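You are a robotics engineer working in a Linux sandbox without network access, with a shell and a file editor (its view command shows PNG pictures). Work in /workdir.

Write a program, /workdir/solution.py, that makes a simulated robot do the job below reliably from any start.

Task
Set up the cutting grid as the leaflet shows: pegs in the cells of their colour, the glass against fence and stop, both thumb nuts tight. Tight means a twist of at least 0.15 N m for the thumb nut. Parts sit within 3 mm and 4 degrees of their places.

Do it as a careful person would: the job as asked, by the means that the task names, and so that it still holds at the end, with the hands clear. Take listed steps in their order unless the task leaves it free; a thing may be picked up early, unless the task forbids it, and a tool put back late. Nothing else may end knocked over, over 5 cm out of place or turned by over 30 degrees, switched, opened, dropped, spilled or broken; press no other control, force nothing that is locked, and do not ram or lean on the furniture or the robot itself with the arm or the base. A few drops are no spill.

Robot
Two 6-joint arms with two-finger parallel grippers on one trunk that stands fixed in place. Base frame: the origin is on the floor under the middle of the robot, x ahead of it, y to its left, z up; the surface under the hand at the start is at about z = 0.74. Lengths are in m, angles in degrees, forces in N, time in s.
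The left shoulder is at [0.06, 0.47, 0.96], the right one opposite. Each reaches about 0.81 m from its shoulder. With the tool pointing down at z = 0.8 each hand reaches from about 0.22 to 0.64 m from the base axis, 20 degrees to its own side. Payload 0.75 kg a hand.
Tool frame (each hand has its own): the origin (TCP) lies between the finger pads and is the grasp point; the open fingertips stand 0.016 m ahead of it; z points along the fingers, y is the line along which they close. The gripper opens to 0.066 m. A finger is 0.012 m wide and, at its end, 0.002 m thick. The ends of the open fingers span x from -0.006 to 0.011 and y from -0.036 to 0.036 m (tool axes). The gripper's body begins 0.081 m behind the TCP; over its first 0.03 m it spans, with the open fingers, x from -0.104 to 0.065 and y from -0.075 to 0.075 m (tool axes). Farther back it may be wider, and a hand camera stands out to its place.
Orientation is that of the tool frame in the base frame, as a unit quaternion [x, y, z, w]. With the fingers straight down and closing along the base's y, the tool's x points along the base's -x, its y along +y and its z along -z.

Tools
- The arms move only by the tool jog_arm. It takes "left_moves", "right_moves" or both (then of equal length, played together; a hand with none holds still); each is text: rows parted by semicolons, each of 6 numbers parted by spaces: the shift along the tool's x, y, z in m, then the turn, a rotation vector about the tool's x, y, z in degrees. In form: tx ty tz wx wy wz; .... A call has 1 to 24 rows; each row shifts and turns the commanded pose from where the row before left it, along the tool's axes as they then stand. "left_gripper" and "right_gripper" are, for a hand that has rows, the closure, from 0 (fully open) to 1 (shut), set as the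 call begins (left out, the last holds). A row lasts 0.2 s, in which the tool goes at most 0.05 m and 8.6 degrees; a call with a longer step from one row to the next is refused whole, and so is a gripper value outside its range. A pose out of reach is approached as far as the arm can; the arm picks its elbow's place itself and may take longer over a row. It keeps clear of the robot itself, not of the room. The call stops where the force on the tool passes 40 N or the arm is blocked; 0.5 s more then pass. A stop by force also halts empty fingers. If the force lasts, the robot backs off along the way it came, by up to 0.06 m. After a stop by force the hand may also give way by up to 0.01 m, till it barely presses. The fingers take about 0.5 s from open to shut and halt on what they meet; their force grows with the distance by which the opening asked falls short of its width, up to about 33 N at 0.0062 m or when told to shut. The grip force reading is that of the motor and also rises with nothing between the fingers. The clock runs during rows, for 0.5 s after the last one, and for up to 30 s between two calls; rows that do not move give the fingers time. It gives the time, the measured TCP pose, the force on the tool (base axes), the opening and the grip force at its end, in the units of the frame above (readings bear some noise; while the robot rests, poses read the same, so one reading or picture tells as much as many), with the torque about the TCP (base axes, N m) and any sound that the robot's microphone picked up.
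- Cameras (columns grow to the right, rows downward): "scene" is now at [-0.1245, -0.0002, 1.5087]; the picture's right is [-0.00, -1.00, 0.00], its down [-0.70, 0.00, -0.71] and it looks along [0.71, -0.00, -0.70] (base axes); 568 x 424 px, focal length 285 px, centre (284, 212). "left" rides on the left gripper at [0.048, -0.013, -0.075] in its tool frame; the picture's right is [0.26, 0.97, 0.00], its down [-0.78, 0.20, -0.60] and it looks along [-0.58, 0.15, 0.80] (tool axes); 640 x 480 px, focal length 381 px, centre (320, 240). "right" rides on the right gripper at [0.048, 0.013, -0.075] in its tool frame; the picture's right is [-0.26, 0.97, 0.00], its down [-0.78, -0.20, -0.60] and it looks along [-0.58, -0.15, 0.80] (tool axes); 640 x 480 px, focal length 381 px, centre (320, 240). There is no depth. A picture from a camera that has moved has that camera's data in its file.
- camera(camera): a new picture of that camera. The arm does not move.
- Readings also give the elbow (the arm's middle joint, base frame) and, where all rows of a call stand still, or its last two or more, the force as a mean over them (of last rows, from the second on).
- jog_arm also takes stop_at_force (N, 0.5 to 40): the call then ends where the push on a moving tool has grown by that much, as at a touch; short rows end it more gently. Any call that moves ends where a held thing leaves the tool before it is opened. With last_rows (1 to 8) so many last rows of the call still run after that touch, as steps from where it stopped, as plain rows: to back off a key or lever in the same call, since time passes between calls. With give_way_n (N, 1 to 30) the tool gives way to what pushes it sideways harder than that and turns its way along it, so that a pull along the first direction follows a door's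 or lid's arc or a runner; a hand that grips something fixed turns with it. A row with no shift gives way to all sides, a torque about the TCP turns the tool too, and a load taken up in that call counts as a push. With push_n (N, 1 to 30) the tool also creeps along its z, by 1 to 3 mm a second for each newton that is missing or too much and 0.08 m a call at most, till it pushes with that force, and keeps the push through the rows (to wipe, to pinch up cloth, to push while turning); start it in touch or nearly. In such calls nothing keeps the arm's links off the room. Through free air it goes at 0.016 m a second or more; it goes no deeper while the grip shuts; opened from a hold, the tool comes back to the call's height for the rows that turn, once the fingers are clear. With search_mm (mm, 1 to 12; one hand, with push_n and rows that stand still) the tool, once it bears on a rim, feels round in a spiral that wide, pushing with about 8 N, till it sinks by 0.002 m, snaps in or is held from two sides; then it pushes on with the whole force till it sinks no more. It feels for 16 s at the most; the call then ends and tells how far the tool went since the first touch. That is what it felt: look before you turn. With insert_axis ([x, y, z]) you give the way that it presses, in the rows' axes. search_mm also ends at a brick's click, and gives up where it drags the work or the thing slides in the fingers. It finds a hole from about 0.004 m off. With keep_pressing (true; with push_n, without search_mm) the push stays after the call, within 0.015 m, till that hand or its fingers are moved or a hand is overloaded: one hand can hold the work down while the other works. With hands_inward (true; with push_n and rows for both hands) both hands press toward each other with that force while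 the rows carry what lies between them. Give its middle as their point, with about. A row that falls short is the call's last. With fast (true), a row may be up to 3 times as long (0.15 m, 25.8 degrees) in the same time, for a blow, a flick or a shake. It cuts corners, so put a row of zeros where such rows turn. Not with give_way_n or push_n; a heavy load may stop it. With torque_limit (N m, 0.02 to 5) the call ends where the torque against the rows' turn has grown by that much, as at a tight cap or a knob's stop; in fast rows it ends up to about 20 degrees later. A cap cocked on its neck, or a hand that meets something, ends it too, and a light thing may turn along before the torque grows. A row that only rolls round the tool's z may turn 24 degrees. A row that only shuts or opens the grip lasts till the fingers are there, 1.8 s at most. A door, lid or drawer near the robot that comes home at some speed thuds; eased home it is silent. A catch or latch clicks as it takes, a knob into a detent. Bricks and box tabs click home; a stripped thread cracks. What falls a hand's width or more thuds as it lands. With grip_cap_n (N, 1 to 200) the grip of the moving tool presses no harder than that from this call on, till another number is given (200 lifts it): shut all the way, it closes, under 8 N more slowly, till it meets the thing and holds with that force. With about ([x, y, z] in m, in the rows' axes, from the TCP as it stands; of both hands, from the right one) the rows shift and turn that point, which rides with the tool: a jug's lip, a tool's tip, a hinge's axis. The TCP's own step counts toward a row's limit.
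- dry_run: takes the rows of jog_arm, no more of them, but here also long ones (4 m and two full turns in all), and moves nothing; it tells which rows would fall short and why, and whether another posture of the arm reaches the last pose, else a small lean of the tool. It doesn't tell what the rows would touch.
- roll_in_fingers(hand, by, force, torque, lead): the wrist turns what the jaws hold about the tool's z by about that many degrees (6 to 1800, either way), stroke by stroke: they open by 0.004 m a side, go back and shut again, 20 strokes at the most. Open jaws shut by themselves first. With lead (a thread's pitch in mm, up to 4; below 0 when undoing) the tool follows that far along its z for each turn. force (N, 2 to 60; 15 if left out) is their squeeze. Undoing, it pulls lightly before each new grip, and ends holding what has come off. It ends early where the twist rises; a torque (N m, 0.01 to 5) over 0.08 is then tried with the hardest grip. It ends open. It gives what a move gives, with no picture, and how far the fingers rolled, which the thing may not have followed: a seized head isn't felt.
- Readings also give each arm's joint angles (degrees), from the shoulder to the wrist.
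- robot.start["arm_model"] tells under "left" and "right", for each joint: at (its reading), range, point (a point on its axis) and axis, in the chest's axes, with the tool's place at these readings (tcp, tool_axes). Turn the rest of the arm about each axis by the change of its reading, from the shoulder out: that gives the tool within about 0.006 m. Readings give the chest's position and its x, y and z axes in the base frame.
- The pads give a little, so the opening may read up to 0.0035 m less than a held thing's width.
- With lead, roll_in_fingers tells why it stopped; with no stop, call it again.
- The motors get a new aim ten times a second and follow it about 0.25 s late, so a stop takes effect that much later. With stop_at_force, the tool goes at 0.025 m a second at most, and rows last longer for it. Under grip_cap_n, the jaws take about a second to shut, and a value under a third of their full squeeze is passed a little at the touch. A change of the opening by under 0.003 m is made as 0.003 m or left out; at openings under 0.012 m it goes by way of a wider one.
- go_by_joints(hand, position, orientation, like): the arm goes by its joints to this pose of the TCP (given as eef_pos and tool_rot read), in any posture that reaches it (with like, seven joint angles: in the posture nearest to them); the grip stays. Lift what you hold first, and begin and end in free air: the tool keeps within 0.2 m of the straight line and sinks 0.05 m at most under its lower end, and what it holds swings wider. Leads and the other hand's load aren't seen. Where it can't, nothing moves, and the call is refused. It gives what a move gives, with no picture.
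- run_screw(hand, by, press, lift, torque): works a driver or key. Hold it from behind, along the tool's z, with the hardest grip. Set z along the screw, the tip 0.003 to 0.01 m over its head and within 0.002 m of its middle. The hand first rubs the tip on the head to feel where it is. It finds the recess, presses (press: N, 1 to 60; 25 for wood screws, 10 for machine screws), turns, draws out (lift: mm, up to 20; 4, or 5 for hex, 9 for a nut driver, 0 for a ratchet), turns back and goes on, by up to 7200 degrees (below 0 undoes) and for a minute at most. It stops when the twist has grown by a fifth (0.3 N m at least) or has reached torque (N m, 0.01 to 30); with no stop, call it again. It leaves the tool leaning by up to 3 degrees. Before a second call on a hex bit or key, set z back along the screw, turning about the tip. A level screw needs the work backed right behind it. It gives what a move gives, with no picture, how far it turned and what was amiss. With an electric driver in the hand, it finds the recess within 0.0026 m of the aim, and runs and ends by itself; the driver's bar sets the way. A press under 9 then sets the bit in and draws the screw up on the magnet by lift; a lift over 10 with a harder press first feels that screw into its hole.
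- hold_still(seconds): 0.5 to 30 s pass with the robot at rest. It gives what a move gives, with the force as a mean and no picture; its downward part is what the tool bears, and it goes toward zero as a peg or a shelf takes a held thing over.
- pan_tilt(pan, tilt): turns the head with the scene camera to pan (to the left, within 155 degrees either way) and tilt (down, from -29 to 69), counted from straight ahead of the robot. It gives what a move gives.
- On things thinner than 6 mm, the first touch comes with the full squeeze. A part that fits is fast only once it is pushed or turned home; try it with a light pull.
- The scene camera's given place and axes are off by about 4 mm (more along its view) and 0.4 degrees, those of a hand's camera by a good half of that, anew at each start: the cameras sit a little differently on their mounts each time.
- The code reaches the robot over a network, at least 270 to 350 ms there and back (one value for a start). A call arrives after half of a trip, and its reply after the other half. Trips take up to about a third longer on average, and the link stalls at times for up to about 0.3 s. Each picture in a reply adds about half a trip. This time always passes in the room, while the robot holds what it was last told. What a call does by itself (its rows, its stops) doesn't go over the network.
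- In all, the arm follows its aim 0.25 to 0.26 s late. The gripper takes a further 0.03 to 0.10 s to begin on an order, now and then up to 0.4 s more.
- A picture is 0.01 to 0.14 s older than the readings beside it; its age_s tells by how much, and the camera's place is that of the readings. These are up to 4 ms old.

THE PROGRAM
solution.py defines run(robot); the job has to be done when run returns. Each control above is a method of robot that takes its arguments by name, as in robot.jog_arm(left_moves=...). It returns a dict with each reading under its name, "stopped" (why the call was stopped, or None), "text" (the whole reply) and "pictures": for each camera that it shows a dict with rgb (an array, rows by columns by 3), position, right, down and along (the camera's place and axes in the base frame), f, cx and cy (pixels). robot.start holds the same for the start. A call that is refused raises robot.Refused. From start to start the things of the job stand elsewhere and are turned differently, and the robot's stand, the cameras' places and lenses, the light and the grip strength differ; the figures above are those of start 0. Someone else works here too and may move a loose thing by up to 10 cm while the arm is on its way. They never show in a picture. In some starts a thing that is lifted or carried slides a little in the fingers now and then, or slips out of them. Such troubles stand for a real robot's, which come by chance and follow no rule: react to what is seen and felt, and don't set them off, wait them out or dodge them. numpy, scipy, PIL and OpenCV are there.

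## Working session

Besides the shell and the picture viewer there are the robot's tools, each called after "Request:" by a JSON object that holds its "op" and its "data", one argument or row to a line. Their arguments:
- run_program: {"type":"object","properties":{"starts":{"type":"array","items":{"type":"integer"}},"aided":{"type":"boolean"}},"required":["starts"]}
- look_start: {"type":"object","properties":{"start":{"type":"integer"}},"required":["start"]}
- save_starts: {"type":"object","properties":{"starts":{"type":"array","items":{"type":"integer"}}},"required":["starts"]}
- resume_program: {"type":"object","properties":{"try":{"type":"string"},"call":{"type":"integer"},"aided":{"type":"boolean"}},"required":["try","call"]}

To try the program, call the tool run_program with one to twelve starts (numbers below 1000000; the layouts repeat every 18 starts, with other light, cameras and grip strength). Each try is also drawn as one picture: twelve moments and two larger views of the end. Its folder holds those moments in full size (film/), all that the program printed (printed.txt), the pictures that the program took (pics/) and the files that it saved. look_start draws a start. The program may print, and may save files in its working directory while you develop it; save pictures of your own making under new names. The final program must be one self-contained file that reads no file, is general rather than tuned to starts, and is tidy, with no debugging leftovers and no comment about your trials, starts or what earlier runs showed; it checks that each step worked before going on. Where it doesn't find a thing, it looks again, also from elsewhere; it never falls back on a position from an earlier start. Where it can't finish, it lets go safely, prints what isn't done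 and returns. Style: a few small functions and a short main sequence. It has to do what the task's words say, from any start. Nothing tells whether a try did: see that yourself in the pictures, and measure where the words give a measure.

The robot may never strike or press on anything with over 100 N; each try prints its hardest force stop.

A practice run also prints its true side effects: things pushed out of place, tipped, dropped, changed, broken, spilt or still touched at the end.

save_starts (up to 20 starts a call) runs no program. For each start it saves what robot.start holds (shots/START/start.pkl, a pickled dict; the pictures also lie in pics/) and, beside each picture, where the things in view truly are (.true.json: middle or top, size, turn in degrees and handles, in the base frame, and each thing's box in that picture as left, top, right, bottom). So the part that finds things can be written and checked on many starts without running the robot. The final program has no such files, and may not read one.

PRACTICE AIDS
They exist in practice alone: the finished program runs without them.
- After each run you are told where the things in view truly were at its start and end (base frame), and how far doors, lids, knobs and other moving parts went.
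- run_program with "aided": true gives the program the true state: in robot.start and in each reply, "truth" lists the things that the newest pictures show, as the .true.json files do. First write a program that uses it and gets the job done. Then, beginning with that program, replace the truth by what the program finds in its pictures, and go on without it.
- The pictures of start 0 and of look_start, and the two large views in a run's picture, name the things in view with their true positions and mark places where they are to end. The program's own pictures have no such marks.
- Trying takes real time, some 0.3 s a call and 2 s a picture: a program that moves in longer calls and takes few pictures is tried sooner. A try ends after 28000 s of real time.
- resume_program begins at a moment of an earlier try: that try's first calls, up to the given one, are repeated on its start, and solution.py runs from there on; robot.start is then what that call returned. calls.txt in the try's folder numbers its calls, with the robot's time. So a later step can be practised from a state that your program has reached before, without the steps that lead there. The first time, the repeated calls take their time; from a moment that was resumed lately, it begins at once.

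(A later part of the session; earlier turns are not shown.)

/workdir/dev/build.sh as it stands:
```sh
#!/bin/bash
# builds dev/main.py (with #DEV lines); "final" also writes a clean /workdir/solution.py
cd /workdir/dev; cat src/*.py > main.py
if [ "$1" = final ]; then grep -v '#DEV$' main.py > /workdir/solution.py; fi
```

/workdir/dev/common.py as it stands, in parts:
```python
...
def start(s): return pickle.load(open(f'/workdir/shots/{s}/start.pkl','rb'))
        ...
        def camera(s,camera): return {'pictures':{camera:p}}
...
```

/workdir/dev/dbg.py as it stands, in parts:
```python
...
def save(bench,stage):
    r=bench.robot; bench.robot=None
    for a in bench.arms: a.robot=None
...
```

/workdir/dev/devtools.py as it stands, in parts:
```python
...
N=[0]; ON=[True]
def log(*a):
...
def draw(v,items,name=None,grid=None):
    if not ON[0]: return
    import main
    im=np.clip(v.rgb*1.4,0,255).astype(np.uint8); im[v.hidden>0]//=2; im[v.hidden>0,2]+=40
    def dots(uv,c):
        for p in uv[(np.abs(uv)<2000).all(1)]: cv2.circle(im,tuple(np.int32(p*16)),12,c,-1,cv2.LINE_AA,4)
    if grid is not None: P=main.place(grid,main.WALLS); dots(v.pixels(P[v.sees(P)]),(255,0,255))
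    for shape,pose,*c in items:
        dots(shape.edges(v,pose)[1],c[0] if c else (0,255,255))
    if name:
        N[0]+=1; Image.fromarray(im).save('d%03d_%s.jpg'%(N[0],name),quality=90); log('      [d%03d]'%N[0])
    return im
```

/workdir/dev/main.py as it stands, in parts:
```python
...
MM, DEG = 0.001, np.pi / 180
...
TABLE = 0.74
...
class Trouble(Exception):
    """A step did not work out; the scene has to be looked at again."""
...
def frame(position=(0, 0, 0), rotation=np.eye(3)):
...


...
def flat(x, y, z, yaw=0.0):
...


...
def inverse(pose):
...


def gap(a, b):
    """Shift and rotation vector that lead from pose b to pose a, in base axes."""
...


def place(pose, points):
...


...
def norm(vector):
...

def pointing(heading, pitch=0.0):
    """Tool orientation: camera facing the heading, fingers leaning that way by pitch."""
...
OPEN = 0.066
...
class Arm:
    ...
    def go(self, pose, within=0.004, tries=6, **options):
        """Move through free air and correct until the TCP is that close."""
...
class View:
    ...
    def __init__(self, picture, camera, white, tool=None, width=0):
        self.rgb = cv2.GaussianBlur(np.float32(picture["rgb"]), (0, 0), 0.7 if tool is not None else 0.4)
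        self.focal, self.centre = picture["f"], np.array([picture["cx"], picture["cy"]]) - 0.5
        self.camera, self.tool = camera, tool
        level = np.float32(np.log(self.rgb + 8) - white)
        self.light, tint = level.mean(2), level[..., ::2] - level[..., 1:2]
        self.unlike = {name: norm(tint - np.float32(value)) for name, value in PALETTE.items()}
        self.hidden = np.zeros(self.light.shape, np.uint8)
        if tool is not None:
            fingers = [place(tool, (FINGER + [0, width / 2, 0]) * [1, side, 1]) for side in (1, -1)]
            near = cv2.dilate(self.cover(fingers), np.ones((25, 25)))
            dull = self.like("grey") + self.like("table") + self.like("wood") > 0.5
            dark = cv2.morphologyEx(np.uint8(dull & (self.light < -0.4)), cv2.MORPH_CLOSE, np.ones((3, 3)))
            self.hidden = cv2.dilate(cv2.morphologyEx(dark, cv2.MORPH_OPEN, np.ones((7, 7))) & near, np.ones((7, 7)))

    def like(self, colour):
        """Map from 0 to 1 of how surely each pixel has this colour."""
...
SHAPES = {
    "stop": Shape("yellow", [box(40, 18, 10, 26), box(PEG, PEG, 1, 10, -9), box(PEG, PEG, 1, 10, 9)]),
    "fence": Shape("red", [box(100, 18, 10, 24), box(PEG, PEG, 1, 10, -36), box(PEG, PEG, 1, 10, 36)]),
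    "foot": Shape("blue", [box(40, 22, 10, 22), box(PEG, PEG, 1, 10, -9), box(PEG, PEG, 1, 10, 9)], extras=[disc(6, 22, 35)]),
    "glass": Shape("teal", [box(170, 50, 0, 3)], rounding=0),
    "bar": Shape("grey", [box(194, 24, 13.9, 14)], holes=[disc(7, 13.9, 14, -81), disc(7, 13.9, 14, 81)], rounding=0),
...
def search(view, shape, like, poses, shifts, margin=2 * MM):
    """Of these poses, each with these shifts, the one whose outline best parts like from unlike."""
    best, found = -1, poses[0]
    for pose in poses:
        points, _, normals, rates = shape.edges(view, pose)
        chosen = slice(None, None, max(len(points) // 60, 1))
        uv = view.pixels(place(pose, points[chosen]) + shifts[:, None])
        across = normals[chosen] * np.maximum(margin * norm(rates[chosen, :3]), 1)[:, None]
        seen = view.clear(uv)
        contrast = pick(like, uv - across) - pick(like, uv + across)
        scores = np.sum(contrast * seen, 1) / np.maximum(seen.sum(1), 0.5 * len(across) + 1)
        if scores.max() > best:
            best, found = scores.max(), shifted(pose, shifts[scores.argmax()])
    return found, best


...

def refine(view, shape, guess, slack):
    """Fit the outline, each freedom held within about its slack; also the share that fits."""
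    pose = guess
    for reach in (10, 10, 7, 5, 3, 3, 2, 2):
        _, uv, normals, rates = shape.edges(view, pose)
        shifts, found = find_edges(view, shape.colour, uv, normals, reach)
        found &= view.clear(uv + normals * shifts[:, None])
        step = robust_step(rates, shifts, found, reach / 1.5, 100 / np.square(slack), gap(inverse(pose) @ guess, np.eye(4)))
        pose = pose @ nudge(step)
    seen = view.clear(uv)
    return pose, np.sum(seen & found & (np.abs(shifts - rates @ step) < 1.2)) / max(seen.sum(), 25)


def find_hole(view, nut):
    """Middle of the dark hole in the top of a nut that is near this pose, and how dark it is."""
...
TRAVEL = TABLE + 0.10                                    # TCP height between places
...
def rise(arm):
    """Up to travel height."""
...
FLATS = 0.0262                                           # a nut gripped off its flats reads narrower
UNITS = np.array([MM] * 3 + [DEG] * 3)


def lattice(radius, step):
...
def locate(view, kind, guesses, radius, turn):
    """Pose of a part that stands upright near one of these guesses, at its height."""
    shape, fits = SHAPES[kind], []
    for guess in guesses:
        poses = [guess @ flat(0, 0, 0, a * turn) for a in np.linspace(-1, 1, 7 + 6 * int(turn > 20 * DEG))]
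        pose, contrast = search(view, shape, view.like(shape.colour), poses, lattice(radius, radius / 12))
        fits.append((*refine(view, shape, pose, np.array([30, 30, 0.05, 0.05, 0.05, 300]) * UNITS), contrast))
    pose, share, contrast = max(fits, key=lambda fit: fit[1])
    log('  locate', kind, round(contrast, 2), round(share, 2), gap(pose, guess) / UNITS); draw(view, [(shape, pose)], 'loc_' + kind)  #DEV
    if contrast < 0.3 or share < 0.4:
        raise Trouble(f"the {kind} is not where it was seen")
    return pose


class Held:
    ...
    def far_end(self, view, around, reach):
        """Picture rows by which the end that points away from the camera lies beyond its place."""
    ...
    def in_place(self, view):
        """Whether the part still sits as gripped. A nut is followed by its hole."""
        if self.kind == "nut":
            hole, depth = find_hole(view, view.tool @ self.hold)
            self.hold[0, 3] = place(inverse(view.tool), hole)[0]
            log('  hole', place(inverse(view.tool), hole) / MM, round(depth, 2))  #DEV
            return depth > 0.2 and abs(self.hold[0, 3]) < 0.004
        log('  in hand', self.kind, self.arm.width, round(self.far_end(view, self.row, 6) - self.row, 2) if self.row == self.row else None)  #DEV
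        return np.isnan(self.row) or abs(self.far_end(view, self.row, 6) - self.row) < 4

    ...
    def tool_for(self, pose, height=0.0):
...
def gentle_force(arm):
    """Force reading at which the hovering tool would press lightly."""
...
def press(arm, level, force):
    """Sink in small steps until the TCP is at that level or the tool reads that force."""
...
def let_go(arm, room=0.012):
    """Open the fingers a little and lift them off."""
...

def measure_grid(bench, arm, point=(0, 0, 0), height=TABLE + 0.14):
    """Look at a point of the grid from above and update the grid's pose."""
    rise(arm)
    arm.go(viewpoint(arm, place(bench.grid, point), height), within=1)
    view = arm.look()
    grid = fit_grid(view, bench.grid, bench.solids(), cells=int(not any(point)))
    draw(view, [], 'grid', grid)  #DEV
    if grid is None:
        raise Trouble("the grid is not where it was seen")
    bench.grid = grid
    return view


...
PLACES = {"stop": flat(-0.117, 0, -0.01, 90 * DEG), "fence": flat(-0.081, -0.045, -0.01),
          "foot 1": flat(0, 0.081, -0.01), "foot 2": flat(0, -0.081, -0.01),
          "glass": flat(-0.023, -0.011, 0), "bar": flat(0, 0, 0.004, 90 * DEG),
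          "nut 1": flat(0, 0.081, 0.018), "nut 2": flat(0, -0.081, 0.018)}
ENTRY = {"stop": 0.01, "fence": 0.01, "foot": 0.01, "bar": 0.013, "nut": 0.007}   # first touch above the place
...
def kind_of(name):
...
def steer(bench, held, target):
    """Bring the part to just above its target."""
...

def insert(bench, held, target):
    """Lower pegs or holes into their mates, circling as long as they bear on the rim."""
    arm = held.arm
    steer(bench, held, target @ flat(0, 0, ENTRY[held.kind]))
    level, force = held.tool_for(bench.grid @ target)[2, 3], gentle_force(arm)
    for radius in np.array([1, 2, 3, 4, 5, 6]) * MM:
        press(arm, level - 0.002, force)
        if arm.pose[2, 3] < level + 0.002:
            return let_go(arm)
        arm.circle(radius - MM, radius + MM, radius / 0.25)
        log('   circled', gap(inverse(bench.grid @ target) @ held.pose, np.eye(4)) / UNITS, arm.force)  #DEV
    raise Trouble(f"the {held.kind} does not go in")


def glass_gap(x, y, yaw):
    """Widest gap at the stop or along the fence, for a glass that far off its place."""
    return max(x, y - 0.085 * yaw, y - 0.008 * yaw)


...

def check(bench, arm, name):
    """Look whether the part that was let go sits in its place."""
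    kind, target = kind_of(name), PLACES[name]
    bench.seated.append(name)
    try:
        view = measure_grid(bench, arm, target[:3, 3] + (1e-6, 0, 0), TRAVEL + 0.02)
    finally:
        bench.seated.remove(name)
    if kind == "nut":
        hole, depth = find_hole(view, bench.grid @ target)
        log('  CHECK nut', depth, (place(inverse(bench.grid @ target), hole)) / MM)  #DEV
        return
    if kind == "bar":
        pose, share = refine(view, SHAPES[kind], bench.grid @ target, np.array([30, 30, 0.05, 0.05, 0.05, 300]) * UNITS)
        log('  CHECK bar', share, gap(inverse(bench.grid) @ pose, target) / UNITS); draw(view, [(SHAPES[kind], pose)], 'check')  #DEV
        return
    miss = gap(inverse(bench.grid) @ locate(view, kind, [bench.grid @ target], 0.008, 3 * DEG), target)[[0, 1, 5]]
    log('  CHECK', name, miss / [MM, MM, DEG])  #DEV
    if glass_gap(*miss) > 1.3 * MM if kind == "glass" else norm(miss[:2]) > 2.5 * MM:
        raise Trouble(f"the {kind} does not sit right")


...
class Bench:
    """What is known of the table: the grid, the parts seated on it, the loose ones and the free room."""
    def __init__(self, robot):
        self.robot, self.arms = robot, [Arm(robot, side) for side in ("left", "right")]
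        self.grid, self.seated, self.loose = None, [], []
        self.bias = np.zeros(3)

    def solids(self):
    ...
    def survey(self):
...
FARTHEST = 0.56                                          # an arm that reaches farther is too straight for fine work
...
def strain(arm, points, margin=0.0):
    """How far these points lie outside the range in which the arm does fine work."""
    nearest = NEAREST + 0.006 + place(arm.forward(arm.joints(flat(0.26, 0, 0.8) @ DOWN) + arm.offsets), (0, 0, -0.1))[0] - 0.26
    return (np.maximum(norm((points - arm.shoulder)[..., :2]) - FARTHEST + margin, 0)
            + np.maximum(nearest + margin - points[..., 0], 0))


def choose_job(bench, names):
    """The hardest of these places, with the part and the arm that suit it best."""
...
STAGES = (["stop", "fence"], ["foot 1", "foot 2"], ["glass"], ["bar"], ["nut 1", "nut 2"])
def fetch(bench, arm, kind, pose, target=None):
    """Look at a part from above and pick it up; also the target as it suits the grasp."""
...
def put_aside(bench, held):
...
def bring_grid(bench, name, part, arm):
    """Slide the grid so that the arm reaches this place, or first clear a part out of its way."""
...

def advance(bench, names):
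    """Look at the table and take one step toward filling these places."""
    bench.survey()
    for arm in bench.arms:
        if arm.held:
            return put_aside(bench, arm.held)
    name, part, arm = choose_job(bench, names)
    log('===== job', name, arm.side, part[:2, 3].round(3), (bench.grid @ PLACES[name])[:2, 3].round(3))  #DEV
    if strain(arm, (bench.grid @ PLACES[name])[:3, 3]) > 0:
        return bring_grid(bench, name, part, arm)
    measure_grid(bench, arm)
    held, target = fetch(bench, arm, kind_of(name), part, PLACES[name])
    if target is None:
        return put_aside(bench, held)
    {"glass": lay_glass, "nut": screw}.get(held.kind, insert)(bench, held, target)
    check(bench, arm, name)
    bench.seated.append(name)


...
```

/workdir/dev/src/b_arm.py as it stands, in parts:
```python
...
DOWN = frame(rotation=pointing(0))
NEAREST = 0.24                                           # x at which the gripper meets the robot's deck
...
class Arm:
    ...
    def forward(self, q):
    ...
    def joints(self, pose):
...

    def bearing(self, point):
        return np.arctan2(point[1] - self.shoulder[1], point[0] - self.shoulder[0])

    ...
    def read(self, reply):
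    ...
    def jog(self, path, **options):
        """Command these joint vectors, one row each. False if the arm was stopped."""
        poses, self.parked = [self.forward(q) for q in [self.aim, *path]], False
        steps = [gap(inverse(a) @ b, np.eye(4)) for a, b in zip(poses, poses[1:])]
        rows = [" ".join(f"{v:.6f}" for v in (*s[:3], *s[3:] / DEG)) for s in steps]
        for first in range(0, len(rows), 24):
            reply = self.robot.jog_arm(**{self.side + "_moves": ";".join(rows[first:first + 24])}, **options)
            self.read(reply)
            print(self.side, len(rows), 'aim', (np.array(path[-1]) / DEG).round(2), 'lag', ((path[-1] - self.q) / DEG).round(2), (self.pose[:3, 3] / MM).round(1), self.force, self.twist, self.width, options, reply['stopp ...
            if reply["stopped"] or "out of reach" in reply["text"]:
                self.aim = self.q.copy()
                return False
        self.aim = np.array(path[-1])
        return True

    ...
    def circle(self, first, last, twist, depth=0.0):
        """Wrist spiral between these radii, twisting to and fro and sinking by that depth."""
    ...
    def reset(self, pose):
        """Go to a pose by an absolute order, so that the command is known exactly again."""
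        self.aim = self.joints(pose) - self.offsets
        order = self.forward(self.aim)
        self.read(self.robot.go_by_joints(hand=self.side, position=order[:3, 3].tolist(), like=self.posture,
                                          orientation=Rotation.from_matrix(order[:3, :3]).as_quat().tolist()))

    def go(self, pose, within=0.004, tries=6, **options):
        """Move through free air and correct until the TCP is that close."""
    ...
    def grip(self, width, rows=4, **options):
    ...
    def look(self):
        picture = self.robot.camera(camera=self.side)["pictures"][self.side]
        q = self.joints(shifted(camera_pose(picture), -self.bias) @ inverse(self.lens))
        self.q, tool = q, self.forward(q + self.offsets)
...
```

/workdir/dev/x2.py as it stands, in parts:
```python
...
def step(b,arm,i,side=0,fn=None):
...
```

View /workdir/dev/v.png

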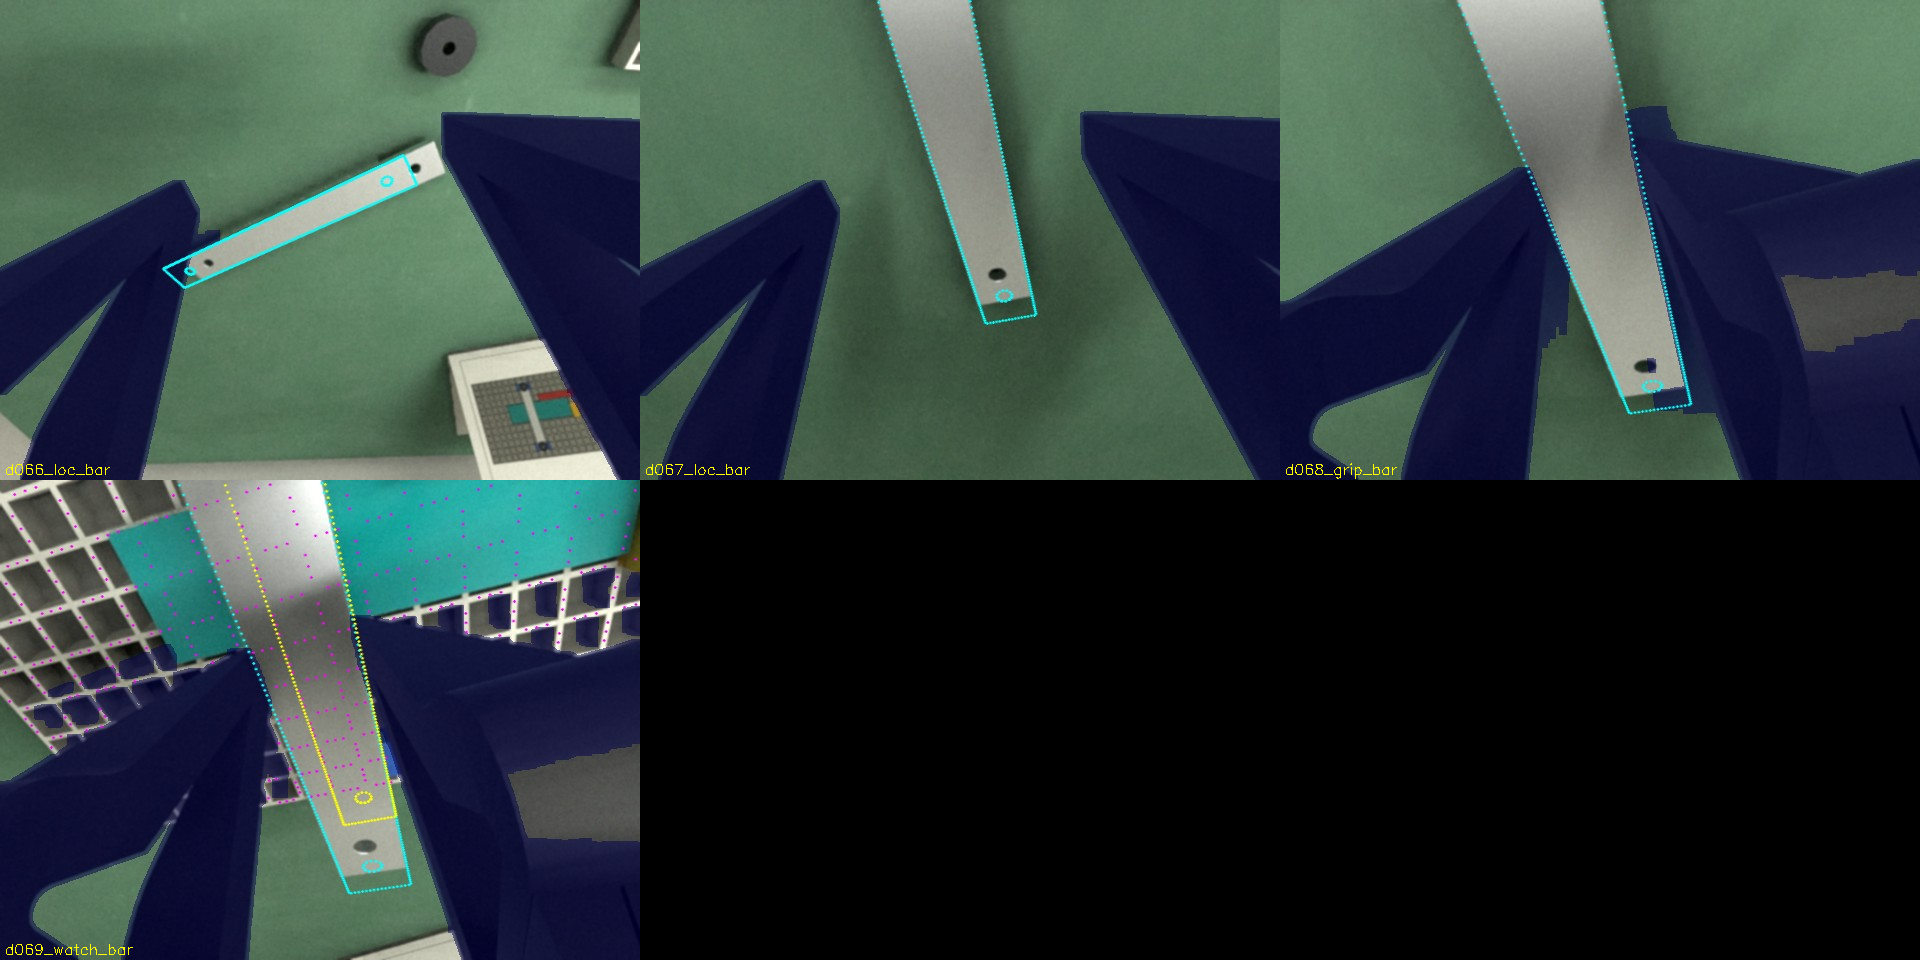

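```bash
cd /workdir/dev && python - <<'EOF'
import re
def sub(f,a,b):
    s=open('src/'+f).read(); assert s.count(a)==1,(f,a,s.count(a)); open('src/'+f,'w').write(s.replace(a,b))
# search: all points for few shifts
sub('e_parts.py','chosen = slice(None, None, max(len(points) // 60, 1))','chosen = slice(None, None, max(len(points) // 60, 1) if len(shifts) > 100 else 1)')
sub('e_parts.py','''def refine(view, shape, guess, slack):
    """Fit the outline, each freedom held within about its slack; also the share that fits."""
    pose = guess
''','''def refine(view, shape, guess):
    """Fit the outline of an upright part at the height of the guess; also the share that fits."""
    pose, stiffness = guess, np.array([1e5, 1e5, 4e10, 1e8, 1e8, 4])
''')
sub('e_parts.py','reach / 1.5, 100 / np.square(slack), gap(','reach / 1.5, stiffness, gap(')
sub('g_hand.py','''    shape, fits = SHAPES[kind], []
''','''    shape, like, fits = SHAPES[kind], view.like(SHAPES[kind].colour), []
''')
sub('g_hand.py','''        pose, contrast = search(view, shape, view.like(shape.colour), poses, lattice(radius, radius / 12))
        fits.append((*refine(view, shape, pose, np.array([30, 30, 0.05, 0.05, 0.05, 300]) * UNITS), contrast))
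''','''        pose, _ = refine(view, shape, search(view, shape, like, poses, lattice(radius, radius / 12))[0])
        pose, contrast = search(view, shape, like, [pose], np.outer(np.arange(-45, 46) * MM, pose[:3, 0]))
        fits.append((*refine(view, shape, pose), contrast))
''')
sub('g_hand.py','''        return np.isnan(self.row) or abs(self.far_end(view, self.row, 6) - self.row) < 4''',
'''        return not np.isnan(self.row) and abs(self.far_end(view, self.row, 6) - self.row) < 4''')
sub('g_hand.py','''UNITS = np.array([MM] * 3 + [DEG] * 3)
''','''UNITS = np.array([MM] * 3 + [DEG] * 3)  #DEV
''')
sub('h_drag.py','''def measure_grid(bench, arm, point=(0, 0, 0), height=TABLE + 0.14):''','''def measure_grid(bench, arm, point=(0, 0, 0), height=TABLE + 0.14, cells=1):''')
sub('h_drag.py','cells=int(not any(point)))','cells)')
s=open('src/i_fit.py').read()
a=s.index('def insert('); b=s.index('def glass_gap')
s=s[:a]+'''def insert(bench, held, target):
    """Lower pegs or holes into their mates, circling as long as they bear on the rim."""
    arm = held.arm
    steer(bench, held, target @ flat(0, 0, ENTRY[held.kind]))
    level, force = held.tool_for(bench.grid @ target)[2, 3], gentle_force(arm)
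    depth = arm.pose[2, 3] - level - ENTRY[held.kind] + 0.004
    for radius in (1.7, 2.5, 4, 5.5, 7, 8.5):
        arm.circle((radius - 1) * MM, (radius + 1) * MM, (0.6 + 0.25 * radius) * DEG, depth)
        log('   circled', gap(inverse(bench.grid @ target) @ held.pose, np.eye(4)) / UNITS, arm.force)  #DEV
        press(arm, level - 0.002, force)
        if arm.pose[2, 3] < level + 0.002:
            return let_go(arm)
        depth = MM
    raise Trouble(f"the {held.kind} does not go in")


'''+s[b:]
a=s.index('def check(')
s=s[:a]+'''def sits_right(view, kind, target):
    """Whether the picture shows the part at its target."""
    if kind == "nut":
        hole, depth = find_hole(view, target)
        log('  CHECK nut', round(depth, 2), (place(inverse(target), hole)) / MM); draw(view, [(SHAPES[kind], target)], 'check')  #DEV
        return depth > 0.2 and norm(place(inverse(target), hole)[:2]) < 2.5 * MM
    pose, share = refine(view, SHAPES[kind], target) if kind == "bar" else (locate(view, kind, [target], 0.008, 3 * DEG), 1)
    miss = gap(inverse(target) @ pose, np.eye(4))[[0, 1, 5]]
    log('  CHECK', kind, round(share, 2), miss / [MM, MM, DEG]); draw(view, [(SHAPES[kind], pose)], 'check') if kind == 'bar' else None  #DEV
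    return share > 0.5 and norm(miss[:2]) < 2.5 * MM and abs(miss[2]) < 3.5 * DEG and (kind != "glass" or glass_gap(*miss) < 1.3 * MM)


def check(bench):
    """Look at the part that was fitted last. If it does not sit right, it counts as loose again."""
    name, arm = bench.seated[-1], bench.fitter
    view = measure_grid(bench, arm, PLACES[name][:3, 3], TRAVEL + 0.02, cells=0)
    bench.seated, bench.fitter = bench.seated[:-1], None
    if not sits_right(view, kind_of(name), bench.grid @ PLACES[name]):
        raise Trouble(f"the {kind_of(name)} does not sit right")
    bench.seated.append(name)


'''
open('src/i_fit.py','w').write(s)
sub('j_scene.py','''        self.bias = np.zeros(3)
''','''        self.fitter = None                               # the arm that has yet to check what it fitted
        self.bias = np.zeros(3)
''')
sub('k_plan.py','''    nearest = NEAREST + 0.006 + place(arm.forward(arm.joints(flat(0.26, 0, 0.8) @ DOWN) + arm.offsets), (0, 0, -0.1))[0] - 0.26
    return (np.maximum(norm((points - arm.shoulder)[..., :2]) - FARTHEST + margin, 0)
            + np.maximum(nearest + margin - points[..., 0], 0))''','''    return (np.maximum(norm((points - arm.shoulder)[..., :2]) - FARTHEST + margin, 0)
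            + np.maximum(arm.least_x() + 0.006 + margin - points[..., 0], 0))''')
sub('b_arm.py','''    def bearing(self, point):''','''    def least_x(self):
        """How near the tool truly comes to the robot, which keeps clear of itself by its readings."""
        q = self.joints(frame((NEAREST, 0, 0.8), pointing(0)))
        return place(self.forward(q + self.offsets), (0, 0, -0.1))[0]

    def bearing(self, point):''')
sub('b_arm.py','''                return False
        self.aim = np.array(path[-1])
        return True''','''                return False
            self.aim = np.array(path[:first + 24][-1])
        return True''')
sub('b_arm.py','''        self.aim = self.joints(pose) - self.offsets
        order = self.forward(self.aim)
''','''        aim = self.joints(pose) - self.offsets
        order = self.forward(aim)
''')
sub('b_arm.py','''.as_quat().tolist()))
''','''.as_quat().tolist()))
        self.aim = aim
''')
sub('b_arm.py','''        picture = self.robot.camera(camera=self.side)["pictures"][self.side]
''','''        picture = self.robot.camera(camera=self.side)["pictures"][self.side]
''')
sub('c_view.py','''        self.camera, self.tool = camera, tool
''','''        self.camera, self.tool = camera, tool
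        self.raw = (picture, camera, white, tool, width)  #DEV
''')
s=open('src/k_plan.py').read()
a=s.index('def advance(')
s=s[:a]+'''def advance(bench, stage):
    """Look at the table and take one step toward filling the places of this stage."""
    bench.survey()
    if bench.fitter:
        return check(bench)
    for arm in bench.arms:
        if arm.held:
            return put_aside(bench, arm.held)
    name, part, arm = choose_job(bench, [name for name in stage if name not in bench.seated])
    log('===== job', name, arm.side, part[:2, 3].round(3), (bench.grid @ PLACES[name])[:2, 3].round(3))  #DEV
    if strain(arm, (bench.grid @ PLACES[name])[:3, 3]) > 0:
        return bring_grid(bench, name, part, arm)
    measure_grid(bench, arm)
    held, target = fetch(bench, arm, kind_of(name), part, PLACES[name])
    if target is None:
        return put_aside(bench, held)
    {"glass": lay_glass, "nut": screw}.get(held.kind, insert)(bench, held, target)
    bench.seated, bench.fitter = bench.seated + [name], arm
    check(bench)


def free_hands(bench):
    """Open and lift each hand that works on the table but carries nothing."""
    for arm in bench.arms:
        if not arm.parked and not (arm.held and arm.width > 0.008):
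            let_go(arm)


def clear_away(bench):
    """Put down what is still carried and take both arms away."""
    bench.survey() if any(arm.held for arm in bench.arms) else bench.view()
    for arm in bench.arms:
        if arm.held:
            put_aside(bench, arm.held)


def persist(bench, step, done):
    """Repeat a step until it is done, freeing the hands after each trouble."""
    troubles, failed = 0, False
    for _ in range(24):
        if done() or troubles > 7:
            break
        try:
            if failed:
                free_hands(bench)
            failed = False
            step()
        except (Trouble, bench.robot.Refused) as trouble:
            print("Trouble:", trouble)
            log('TROUBLE', trouble)  #DEV
            troubles, failed = troubles + 1, True
    return done()


def run(robot):
    bench = Bench(robot)
    robot.pan_tilt(pan=0, tilt=52)
    going = persist(bench, bench.calibrate, lambda: bench.grid is not None)
    for stage in STAGES:
        import dbg; dbg.save(bench, stage)  #DEV
        going = going and persist(bench, lambda: advance(bench, stage),
                                  lambda: set(stage) <= set(bench.seated) and not bench.fitter)
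    persist(bench, lambda: clear_away(bench), lambda: all(arm.parked and not arm.held for arm in bench.arms))
    left = [name for name in PLACES if name not in bench.seated]
    print("Not done: " + ", ".join(left) if left else "The cutting grid is set up.")
'''
open('src/k_plan.py','w').write(s)
s=open('devtools.py').read()
s=s.replace("log('      [d%03d]'%N[0])","log('      [d%03d]'%N[0])\n        if name[:3] in('loc','gri','che','sli','sur','cal','wat'):\n            import pickle; p=dict(v.raw[0]); p['rgb']=np.array(p['rgb']); pickle.dump(((p,)+v.raw[1:],[it[1] for it in items],grid),open('d%03d.pk'%N[0],'wb'))")
open('devtools.py','w').write(s)
EOF
df -h /workdir | tail -1; du -sh /workdir/runs/044_start22; ./build.sh; cat > /workdir/solution.py <<'EOF'
import sys; sys.path.insert(0,'/workdir/dev')
from main import run
EOF
python -c "import main"
```

```text
/dev/vda        252G  2.9G   79G   4% /
73M	/workdir/runs/044_start22
```

```bash
cd /workdir/dev && cat > ed.py <<'EOF'
def sub(f,a,b):
    import glob
    f=glob.glob('/workdir/dev/src/'+f+'*')[0]
    s=open(f).read(); assert s.count(a)==1,(f,a,s.count(a)); open(f,'w').write(s.replace(a,b))
def redef(f,name,text):
    """replace top-level def (or 4-space method when name starts with '.')"""
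    import glob,re
    f=glob.glob('/workdir/dev/src/'+f+'*')[0]; s=open(f).read()
    if name[0]=='.':
        a=s.index('    def '+name[1:]+'('); m=re.search(r'\n\n(    def |    @|\n|$)',s[a:]); b=a+m.start()
        s=s[:a]+text.strip('\n')+s[b:] if text else s[:a]+s[b+2:]
    else:
        a=s.index('\ndef '+name+'(')+1 if '\ndef '+name+'(' in s else s.index('def '+name+'(')
        b=s.find('\n\n\n',a); b=len(s)-1 if b<0 else b
        s=s[:a]+text.strip('\n')+s[b:] if text else s[:a]+s[b+3:]
    open(f,'w').write(s)
EOF
python - <<'EOF'
from ed import *
redef('k','free_hands','')
redef('k','persist','''
def persist(bench, step, done):
    """Repeat a step until it is done or has failed too often."""
    troubles = 0
    for _ in range(24):
        if done() or troubles > 7:
            break
        try:
            step()
        except (Trouble, bench.robot.Refused) as trouble:
            print("Trouble:", trouble)
            log('TROUBLE', trouble)  #DEV
            troubles += 1
    return done()
''')
redef('g','let_go','')
redef('f','park','''
def let_go(arm, room=0.012):
    """Open the fingers a little and lift them off."""
    if 0.008 < arm.width < OPEN - 0.004:
        arm.grip(min(arm.width + room, OPEN), rows=5)
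    arm.held = None
    rise(arm)
    if arm.width < OPEN - 0.004:
        arm.grip(OPEN)


def park(arm):
    """Out of the way of the head's camera and of the other arm, keeping only a part that is carried."""
    if not arm.parked:
        pose = frame((0.27, arm.sign * 0.56, 1.0), pointing(0))
        if arm.held and arm.width > 0.008:
            rise(arm)
        else:
            let_go(arm)
        arm.go(pose, within=1)
        arm.reset(pose)
        arm.parked = True
''')
EOF
./build.sh; python -c "import main"; grep -n "def let_go" -A3 src/*
```

```text
src/f_cal.py:44:def let_go(arm, room=0.012):
src/f_cal.py-45-    """Open the fingers a little and lift them off."""
src/f_cal.py-46-    if 0.008 < arm.width < OPEN - 0.004:
src/f_cal.py-47-        arm.grip(min(arm.width + room, OPEN), rows=5)
```

Request:
{"op": "run_program", "data": {
  "starts": [36,37,38],
  "aided": true
}}

```text
start 36: the program ran to its end; ended at 1241 s after 581 calls; force stops 1, the hardest at 40 N; side effects: none; picture: runs/046_start36/film.png
truly, at the start (base frame, m): waffle cutting grid middle [0.442, 0.059, 0.748], turned -89.0 degrees; squaring fence middle [0.465, 0.409, 0.752], turned 10.0 degrees; glass stop middle [0.401, 0.3, 0.753], turned 136.0 degrees; bar foot middle [0.291, 0.423, 0.757], turned 175.0 degrees; bar foot middle [0.347, -0.175, 0.757], turned -10.0 degrees; long teal glass strip middle [0.567, 0.329, 0.759], turned -92.0 degrees; guide bar middle [0.464, -0.308, 0.747], turned -58.0 degrees; thumb nut middle [0.53, -0.143, 0.748], turned -130.0 degrees; thumb nut middle [0.587, -0.15, 0.748], turned -90.0 degrees; strip rest middle [0.567, 0.329, 0.749], turned -92.0 degrees
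truly, at the end (base frame, m): waffle cutting grid middle [0.395, -0.13, 0.748], turned -56.0 degrees; squaring fence middle [0.312, -0.088, 0.758], turned -56.0 degrees; glass stop middle [0.33, -0.033, 0.759], turned 124.0 degrees; bar foot middle [0.462, -0.085, 0.763], turned 124.0 degrees; bar foot middle [0.328, -0.175, 0.763], turned 124.0 degrees; long teal glass strip middle [0.374, -0.117, 0.757], turned -55.0 degrees; guide bar middle [0.396, -0.13, 0.767], turned -57.0 degrees; thumb nut middle [0.462, -0.085, 0.782], turned -58.0 degrees; thumb nut middle [0.469, -0.091, 0.798], turned 171.0 degrees
Trouble: the foot has slipped in the fingers
Trouble: the nut got out of the fingers
Trouble: the nut got out of the fingers
Trouble: the nut is not in sight
Trouble: the nut is not in sight
Trouble: the nut is not in sight
Trouble: the nut is not in sight
Trouble: the nut is not in sight
Trouble: the nut is not in sight
Not done: nut 1, nut 2

start 37: the program ran to its end; ended at 1974 s after 930 calls; force stops 0; side effects: none; picture: runs/046_start37/film.png
truly, at the start (base frame, m): waffle cutting grid middle [0.43, 0.106, 0.748], turned 12.0 degrees; squaring fence middle [0.331, 0.502, 0.752], turned -127.0 degrees; glass stop middle [0.421, 0.283, 0.753], turned 5.0 degrees; bar foot middle [0.341, 0.317, 0.757], turned 174.0 degrees; bar foot middle [0.525, -0.126, 0.757], turned -7.0 degrees; long teal glass strip middle [0.561, 0.396, 0.759], turned -89.0 degrees; guide bar middle [0.607, -0.231, 0.747], turned -128.0 degrees; thumb nut middle [0.593, -0.116, 0.748], turned -26.0 degrees; thumb nut middle [0.39, -0.097, 0.748], turned 145.0 degrees; cutting grid leaflet middle [0.748, 0.165, 0.873], turned -98.0 degrees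; strip rest middle [0.561, 0.396, 0.749], turned -89.0 degrees
truly, at the end (base frame, m): waffle cutting grid middle [0.38, -0.088, 0.748], turned 13.0 degrees; squaring fence middle [0.311, -0.15, 0.758], turned -167.0 degrees; glass stop middle [0.266, -0.114, 0.759], turned 13.0 degrees; bar foot middle [0.398, -0.167, 0.763], turned -169.0 degrees; bar foot middle [0.363, -0.009, 0.763], turned 12.0 degrees; long teal glass strip middle [0.36, -0.103, 0.757], turned 12.0 degrees; guide bar middle [0.38, -0.089, 0.767], turned 13.0 degrees; thumb nut middle [0.398, -0.167, 0.782], turned -109.0 degrees; thumb nut middle [0.363, -0.009, 0.782], turned 169.0 degrees; strip rest middle [0.561, 0.396, 0.749], turned -89.0 degrees
Trouble: the fence has slipped in the fingers
Trouble: the fence is not where it was seen
Trouble: the fence has slipped in the fingers
Trouble: there is no room to put the bar down
Trouble: the foot has slipped in the fingers
The cutting grid is set up.

start 38: the program ran to its end; ended at 1674 s after 776 calls; force stops 0; side effects: none; picture: runs/046_start38/film.png
truly, at the start (base frame, m): waffle cutting grid middle [0.491, 0.047, 0.748], turned -96.0 degrees; squaring fence middle [0.333, 0.345, 0.752], turned 41.0 degrees; glass stop middle [0.462, 0.313, 0.753], turned 77.0 degrees; bar foot middle [0.461, 0.422, 0.757], turned 149.0 degrees; bar foot middle [0.321, -0.087, 0.757], turned -145.0 degrees; long teal glass strip middle [0.539, 0.356, 0.759], turned -94.0 degrees; guide bar middle [0.589, -0.3, 0.747], turned 63.0 degrees; thumb nut middle [0.496, -0.171, 0.748], turned 27.0 degrees; thumb nut middle [0.345, -0.216, 0.748], turned -104.0 degrees; strip rest middle [0.539, 0.356, 0.749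], turned -94.0 degrees
truly, at the end (base frame, m): waffle cutting grid middle [0.342, -0.056, 0.748], turned -97.0 degrees; squaring fence middle [0.307, 0.03, 0.758], turned -97.0 degrees; glass stop middle [0.356, 0.06, 0.759], turned 83.0 degrees; bar foot middle [0.422, -0.067, 0.763], turned 82.0 degrees; bar foot middle [0.261, -0.046, 0.763], turned -98.0 degrees; long teal glass strip middle [0.334, -0.032, 0.757], turned -97.0 degrees; guide bar middle [0.342, -0.056, 0.767], turned 83.0 degrees; thumb nut middle [0.261, -0.046, 0.782], turned 96.0 degrees; thumb nut middle [0.422, -0.067, 0.782], turned -54.0 degrees; strip rest middle [0.539, 0.356, 0.749], turned -94.0 degrees
Trouble: the fence has slipped in the fingers
Trouble: the fence has slipped in the fingers
Trouble: the foot has slipped in the fingers
The cutting grid is set up.
```

```bash
cd /workdir; W=150 dev/ls_ 046 36; grep -B8 -A1 'TROUBLE the foot has slipped' runs/046_start36/log.txt | cut -c1-150; grep -A60 -m1 'job nut' runs/046_start36/log.txt | cut -c1-150
```

```text
TRUTH grid(442 59 -89)
SAVED ['stop', 'fence'] t 126.3
TRUTH grid(442 59 -89)
  survey [-0.95  0.44  0.74]
===== job stop left [0.4 0.3] [0.44 0.17]
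  grasp 0.4 along -0.0 pitch 0 [-26.68  38.94 100.75  -0.    40.31 -72.27] [-38.06  51.49  74.26   0.04  54.27 -39.36] 0.11
  CHECK stop 1 [0.95 0.07 0.55]
TRUTH grid(443 58 -89) stop[-117 0 -10 0]
  survey [-0.6  -0.37  0.98]
===== job fence left [0.46 0.41] [0.4  0.14]
  grasp 0.5 along -0.014 pitch 0 [ -9.67  40.94  96.9    0.    42.16 -19.86] [-43.6   48.93  79.48   0.    51.61  45.43] 0.11
  CHECK fence 1 [1.39 0.2  0.09]
SAVED ['foot 1', 'foot 2'] t 295.2
TRUTH grid(443 58 -89) fence[-82 -46 -10 0] stop[-118 -1 -10 0]
  survey [-2.22 -1.76  0.89]
===== job foot 1 left [0.29 0.42] [0.53 0.06]
===== slide [-0.11  0.    0.  ] from [0.44 0.06] blocking []
TRUTH grid(336 55 -89) fence[-81 -46 -10 0] stop[-117 -1 -10 0]
  survey [-1.79 -4.04 -0.08]
===== job foot 1 left [0.29 0.42] [0.42 0.06]
  grasp 0.2 along -0.0 pitch 0 [-12.02  22.81 133.07  -0.    24.13  -7.31] [-49.26  63.57  50.55   0.14  65.95  39.53] 0.11
  CHECK foot 1 [-0.11  0.16 -0.15]
TRUTH grid(336 56 -89) fence[-80 -46 -10 0] stop[-116 -1 -10 0] foot[-1 80 -10 0]
  survey [-0.4  -1.43  0.81]
===== job foot 2 right [ 0.35 -0.18] [0.26 0.05]
  grasp 0.3 along 0.0 pitch 0 [45.52 42.11 94.7  -0.   43.19 55.95] [ 69.47  65.61  46.24   0.    68.12 -21.69] 0.109
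TROUBLE the foot has slipped in the fingers
TRUTH grid(336 56 -89) fence[-80 -46 -10 0] stop[-116 -1 -10 0] foot[-1 80 -10 0] TILT foot 7 at [0.27, -0.555, 0.982]
  survey [-0.45 -1.42 -0.16]
TRUTH grid(336 56 -89) fence[-80 -46 -10 0] stop[-116 -1 -10 0] foot[-1 80 -10 0]
  survey [-0.45 -1.42  0.84]
===== job foot 2 right [ 0.43 -0.45] [0.26 0.05]
  grasp 0.1 along -0.0 pitch 0 [  3.18  36.03 106.83   0.    37.14  -0.19] [ 69.48  65.58  46.25  -0.    68.13 -21.68] 0.109
  CHECK foot 1 [-0.58  0.13  0.14]
SAVED ['glass'] t 592.8
TRUTH grid(337 57 -89) fence[-81 -46 -10 0] stop[-117 -1 -10 0] foot[-1 81 -10 0] foot[-0 -81 -10 0]
  survey [-1.76 -0.91 -0.02]
===== job glass left [0.56 0.32] [0.33 0.08]
  grasp 0.5 along -0.01 pitch 0 [-17.08  61.33  55.16  -0.    63.51  74.04] [-56.5   51.95  74.53   0.14  53.63  32.38] 0.04
  CHECK glass 1 [ 0.2   0.4  -0.48]
SAVED ['bar'] t 679.3
TRUTH grid(333 67 -88) fence[-82 -45 -10 0] stop[-117 0 -10 -1] foot[1 81 -10 0] foot[-1 -81 -10 0] glass[-23 -11 0 -1]
  survey [-0.09 -3.44  0.58]
===== job bar right [ 0.47 -0.31] [0.33 0.07]
===== slide [ 0.01 -0.13  0.  ] from [0.33 0.07] blocking []
TRUTH grid(339 -60 -88) fence[-82 -46 -10 0] stop[-117 -1 -10 -0] foot[-1 81 -10 0] foot[0 -81 -10 0] glass[-23 -11 0 0]
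  survey [ 0.8  -0.66  1.05]
===== job bar right [ 0.47 -0.31] [ 0.34 -0.06]
  grasp 0.2 along -0.0 pitch 0 [21.43 46.1  88.7  -0.   45.2  -9.92] [55.6  52.66 70.54  0.06 56.8  53.26] 0.102
  CHECK bar 0.93 [-0.69  0.63  0.41]
SAVED ['nut 1', 'nut 2'] t 845.4
TRUTH grid(342 -60 -88) fence[-82 -45 -10 0] stop[-117 0 -10 -0] foot[-0 81 -10 0] foot[0 -82 -10 0] glass[-22 -11 0 0] bar[-0 -1 4 0]
  survey [-0.16 -1.45  0.31]
===== job nut 1 right [ 0.53 -0.15] [ 0.42 -0.06]
  grasp 0.5 along -0.0 pitch 0 [34.45 70.33 39.51  0.   70.16 -0.45] [48.46 61.51 50.13  0.06 68.41 76.74] 0.102
  started -0.6028038853191919 [ 7.8  9.2 11.8] 0.027
TROUBLE the nut got out of the fingers
TRUTH grid(372 -127 -55) fence[-81 -46 -10 0] stop[-117 -1 -10 0] foot[-1 81 -10 0] foot[0 -82 -10 0] glass[-22 -10 0 2] bar[0 0 4 0] nut[-1 81 18 20]
  survey [ 32.36 -69.17  34.4 ]
===== job nut 1 right [ 0.59 -0.15] [ 0.44 -0.08]
  grasp 5.1 along -0.003 pitch 20 [ 29.34  64.6   53.21   6.49  42.85 -16.99] None 0.077
TRUTH grid(372 -127 -55) fence[-81 -46 -10 0] stop[-117 -1 -10 0] foot[-1 81 -10 0] foot[0 -82 -10 0] glass[-22 -10 0 2] bar[0 0 4 0] nut[-1 81 18 20]
  survey [ 1.95 -2.22  0.81]
===== job nut 1 right [ 0.43 -0.42] [ 0.44 -0.08]
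  grasp 0.0 along -0.0 pitch 0 [  7.56  37.7  105.68  -0.    36.62   0.44] [ 45.63  60.06  52.94  -0.01  67.06 100.48] 0.103
  started -4.080203116225034 [-11.  -10.9  21.7] 0.0266
TROUBLE the nut got out of the fingers
TRUTH grid(395 -130 -56) fence[-81 -45 -10 0] stop[-117 0 -10 -0] foot[0 81 -10 0] foot[-0 -81 -10 0] glass[-23 -10 0 1] bar[1 1 4 -1] nut[0 81 18 -2]
  survey [25.51 -4.39 -1.29]
TROUBLE the nut is not in sight
TRUTH grid(395 -130 -56) fence[-81 -45 -10 0] stop[-117 0 -10 -0] foot[0 81 -10 0] foot[-0 -81 -10 0] glass[-23 -10 0 1] bar[1 1 4 -1] nut[0 81 18 -2]
  survey [0. 0. 0.]
TROUBLE the nut is not in sight
TRUTH grid(395 -130 -56) fence[-81 -45 -10 0] stop[-117 0 -10 -0] foot[0 81 -10 0] foot[-0 -81 -10 0] glass[-23 -10 0 1] bar[1 1 4 -1] nut[0 81 18 -2]
  survey [0. 0. 0.]
TROUBLE the nut is not in sight
TRUTH grid(395 -130 -56) fence[-81 -45 -10 0] stop[-117 0 -10 -0] foot[0 81 -10 0] foot[-0 -81 -10 0] glass[-23 -10 0 1] bar[1 1 4 -1] nut[0 81 18 -2]
  survey [0. 0. 1.]
TROUBLE the nut is not in sight
TRUTH grid(395 -130 -56) fence[-81 -45 -10 0] stop[-117 0 -10 -0] foot[0 81 -10 0] foot[-0 -81 -10 0] glass[-23 -10 0 1] bar[1 1 4 -1] nut[0 81 18 -2]
  survey [0. 0. 0.]
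TROUBLE the nut is not in sight
TRUTH grid(395 -130 -56) fence[-81 -45 -10 0] stop[-117 0 -10 -0] foot[0 81 -10 0] foot[-0 -81 -10 0] glass[-23 -10 0 1] bar[1 1 4 -1] nut[0 81 18 -2]
  survey [0. 0. 0.]
TROUBLE the nut is not in sight
      [d041]
   press -0.3 [-1.9 -2.5  5. ]
  at grasp [-1.99 -0.95  0.21 -0.4   0.13  0.04] [-1.9 -2.5  5. ]
  gripped foot 0.0209 [ 0.   -1.13  0.    0.33  0.   -0.08] row 0.3619094452797546
      [d042]
  in hand foot 0.0209 -0.82
  in hand foot 0.0209 -5.4
      [d043]
TROUBLE the foot has slipped in the fingers
TRUTH grid(336 56 -89) fence[-80 -46 -10 0] stop[-116 -1 -10 0] foot[-1 80 -10 0] TILT foot 7 at [0.27, -0.555, 0.982]
===== job nut 1 right [ 0.53 -0.15] [ 0.42 -0.06]
   grid fit 490 492 misfit 0.0 [-0.1  0.1 -0.2  0.   0.   0. ]
      [d085]
  locate nut 0.51 0.85 [ -0.64  -0.88  -0.     0.     0.   -25.1 ]
      [d086]
  grasp 0.5 along -0.0 pitch 0 [34.45 70.33 39.51  0.   70.16 -0.45] [48.46 61.51 50.13  0.06 68.41 76.74] 0.102
  locate nut 0.9 1.0 [-0.54  0.34 -0.   -0.    0.   -0.42]
      [d087]
   press -0.3 [-3.2 -2.7  4.4]
  at grasp [-0.17  0.52  0.23 -0.2   0.08  0.04] [-3.2 -2.7  4.4]
  cross grip False 0.027
  cross grip True 0.027
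  gripped nut 0.027 [0.   0.08 0.   0.   0.   0.  ] row 3.995148409030442
      [d088]
  hole [-0.6  -0.14  1.3 ] 0.8
  hole [-0.71 -0.16  1.3 ] 0.76
   grid fit 123 126 misfit 0.0 [ 0.  -0.3 -0.5 -0.  -0.  -0. ]
  miss [-2.21  0.82 38.53  0.15  0.22  0.34] [2.5 1.2 4. ]
      [d089]
  hole [-0.62 -0.21  1.3 ] 0.76
   grid fit 164 164 misfit 0.0 [-0.3  0.  -0.1 -0.  -0.   0. ]
  miss [ 0.22  0.39  6.21 -0.25 -0.15  0.06] [1.2 3.1 5.2]
      [d090]
  hole [-0.73 -0.16  1.3 ] 0.82
   grid fit 163 165 misfit 0.0 [-0.2 -0.1 -0.1  0.  -0.  -0.1]
  miss [ 0.91 -0.27  0.24 -0.58 -0.2  -0.01] [-5.5 -4.7  2.7]
      [d091]
  hole [-0.64 -0.21  1.3 ] 0.77
   grid fit 158 159 misfit 0.0 [ 0.  -0.   0.1 -0.   0.  -0. ]
  miss [ 0.8  -0.08 -0.06 -0.64 -0.28 -0.11] [-10.6 -12.5   2.5]
      [d092]
  hole [-0.75 -0.16  1.3 ] 0.78
   grid fit 156 156 misfit 0.0 [ 0.   0.  -0.1  0.  -0.   0. ]
  miss [ 0.31  0.12 -0.17 -0.64 -0.17 -0.11] [2.5 1.3 5.7]
      [d093]
   press 3.0 [-9.3 -9.6  9.6]
  on stud -0.006187858773820665 [-9.3 -9.6  9.6]
  on stud -0.18784662757231896 [ -9.2 -10.2  10. ]
  started -0.6028038853191919 [ 7.8  9.2 11.8] 0.027
  stroke True 240 [ 0.56 -1.76  2.24] 0.0255 0.04
  stroke True 240 [-0.75 -2.13  1.06] 0.0255 0.0
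  stroke True 240 [-1.01 -3.    1.76] 0.027 0.05
  stroke True 239 [-0.72 -2.64  0.59] 0.0258 0.0
  stroke True 239 [-0.37 -3.13  0.16] 0.0255 0.06
  stroke True 239 [-0.22 -3.04  0.19] 0.027 0.03
  stroke True 240 [-0.47 -2.77  0.37] 0.0262 0.04
  stroke True 239 [-2.49 -1.01 -0.46] 0.0239 0.03
TROUBLE the nut got out of the fingers
TRUTH grid(372 -127 -55) fence[-81 -46 -10 0] stop[-117 -1 -10 0] foot[-1 81 -10 0] foot[0 -82 -10 0] glass[-22 -10 0 2] bar[0 0 4 0] nut[-1 81 18 20]
  survey [ 32.36 -69.17  34.4 ]
  scene nut [(array([ 0.59, -0.15]), 1.71)]
      [d094]
===== job nut 1 right [ 0.59 -0.15] [ 0.44 -0.08]
   grid fit 563 564 misfit 0.0 [-1.9  2.2 -0.1 -0.   0.  -0.8]
      [d095]
  locate nut 0.58 0.86 [ -0.18  -0.84   0.     0.    -0.   -17.68]
      [d096]
  grasp 5.1 along -0.003 pitch 20 [ 29.34  64.6   53.21   6.49  42.85 -16.99] None 0.077
  locate nut 0.57 0.83 [-0.47  0.32  0.    0.   -0.    2.87]
      [d097]
   press 2.5 [-4.2 -2.3  4.3]
```

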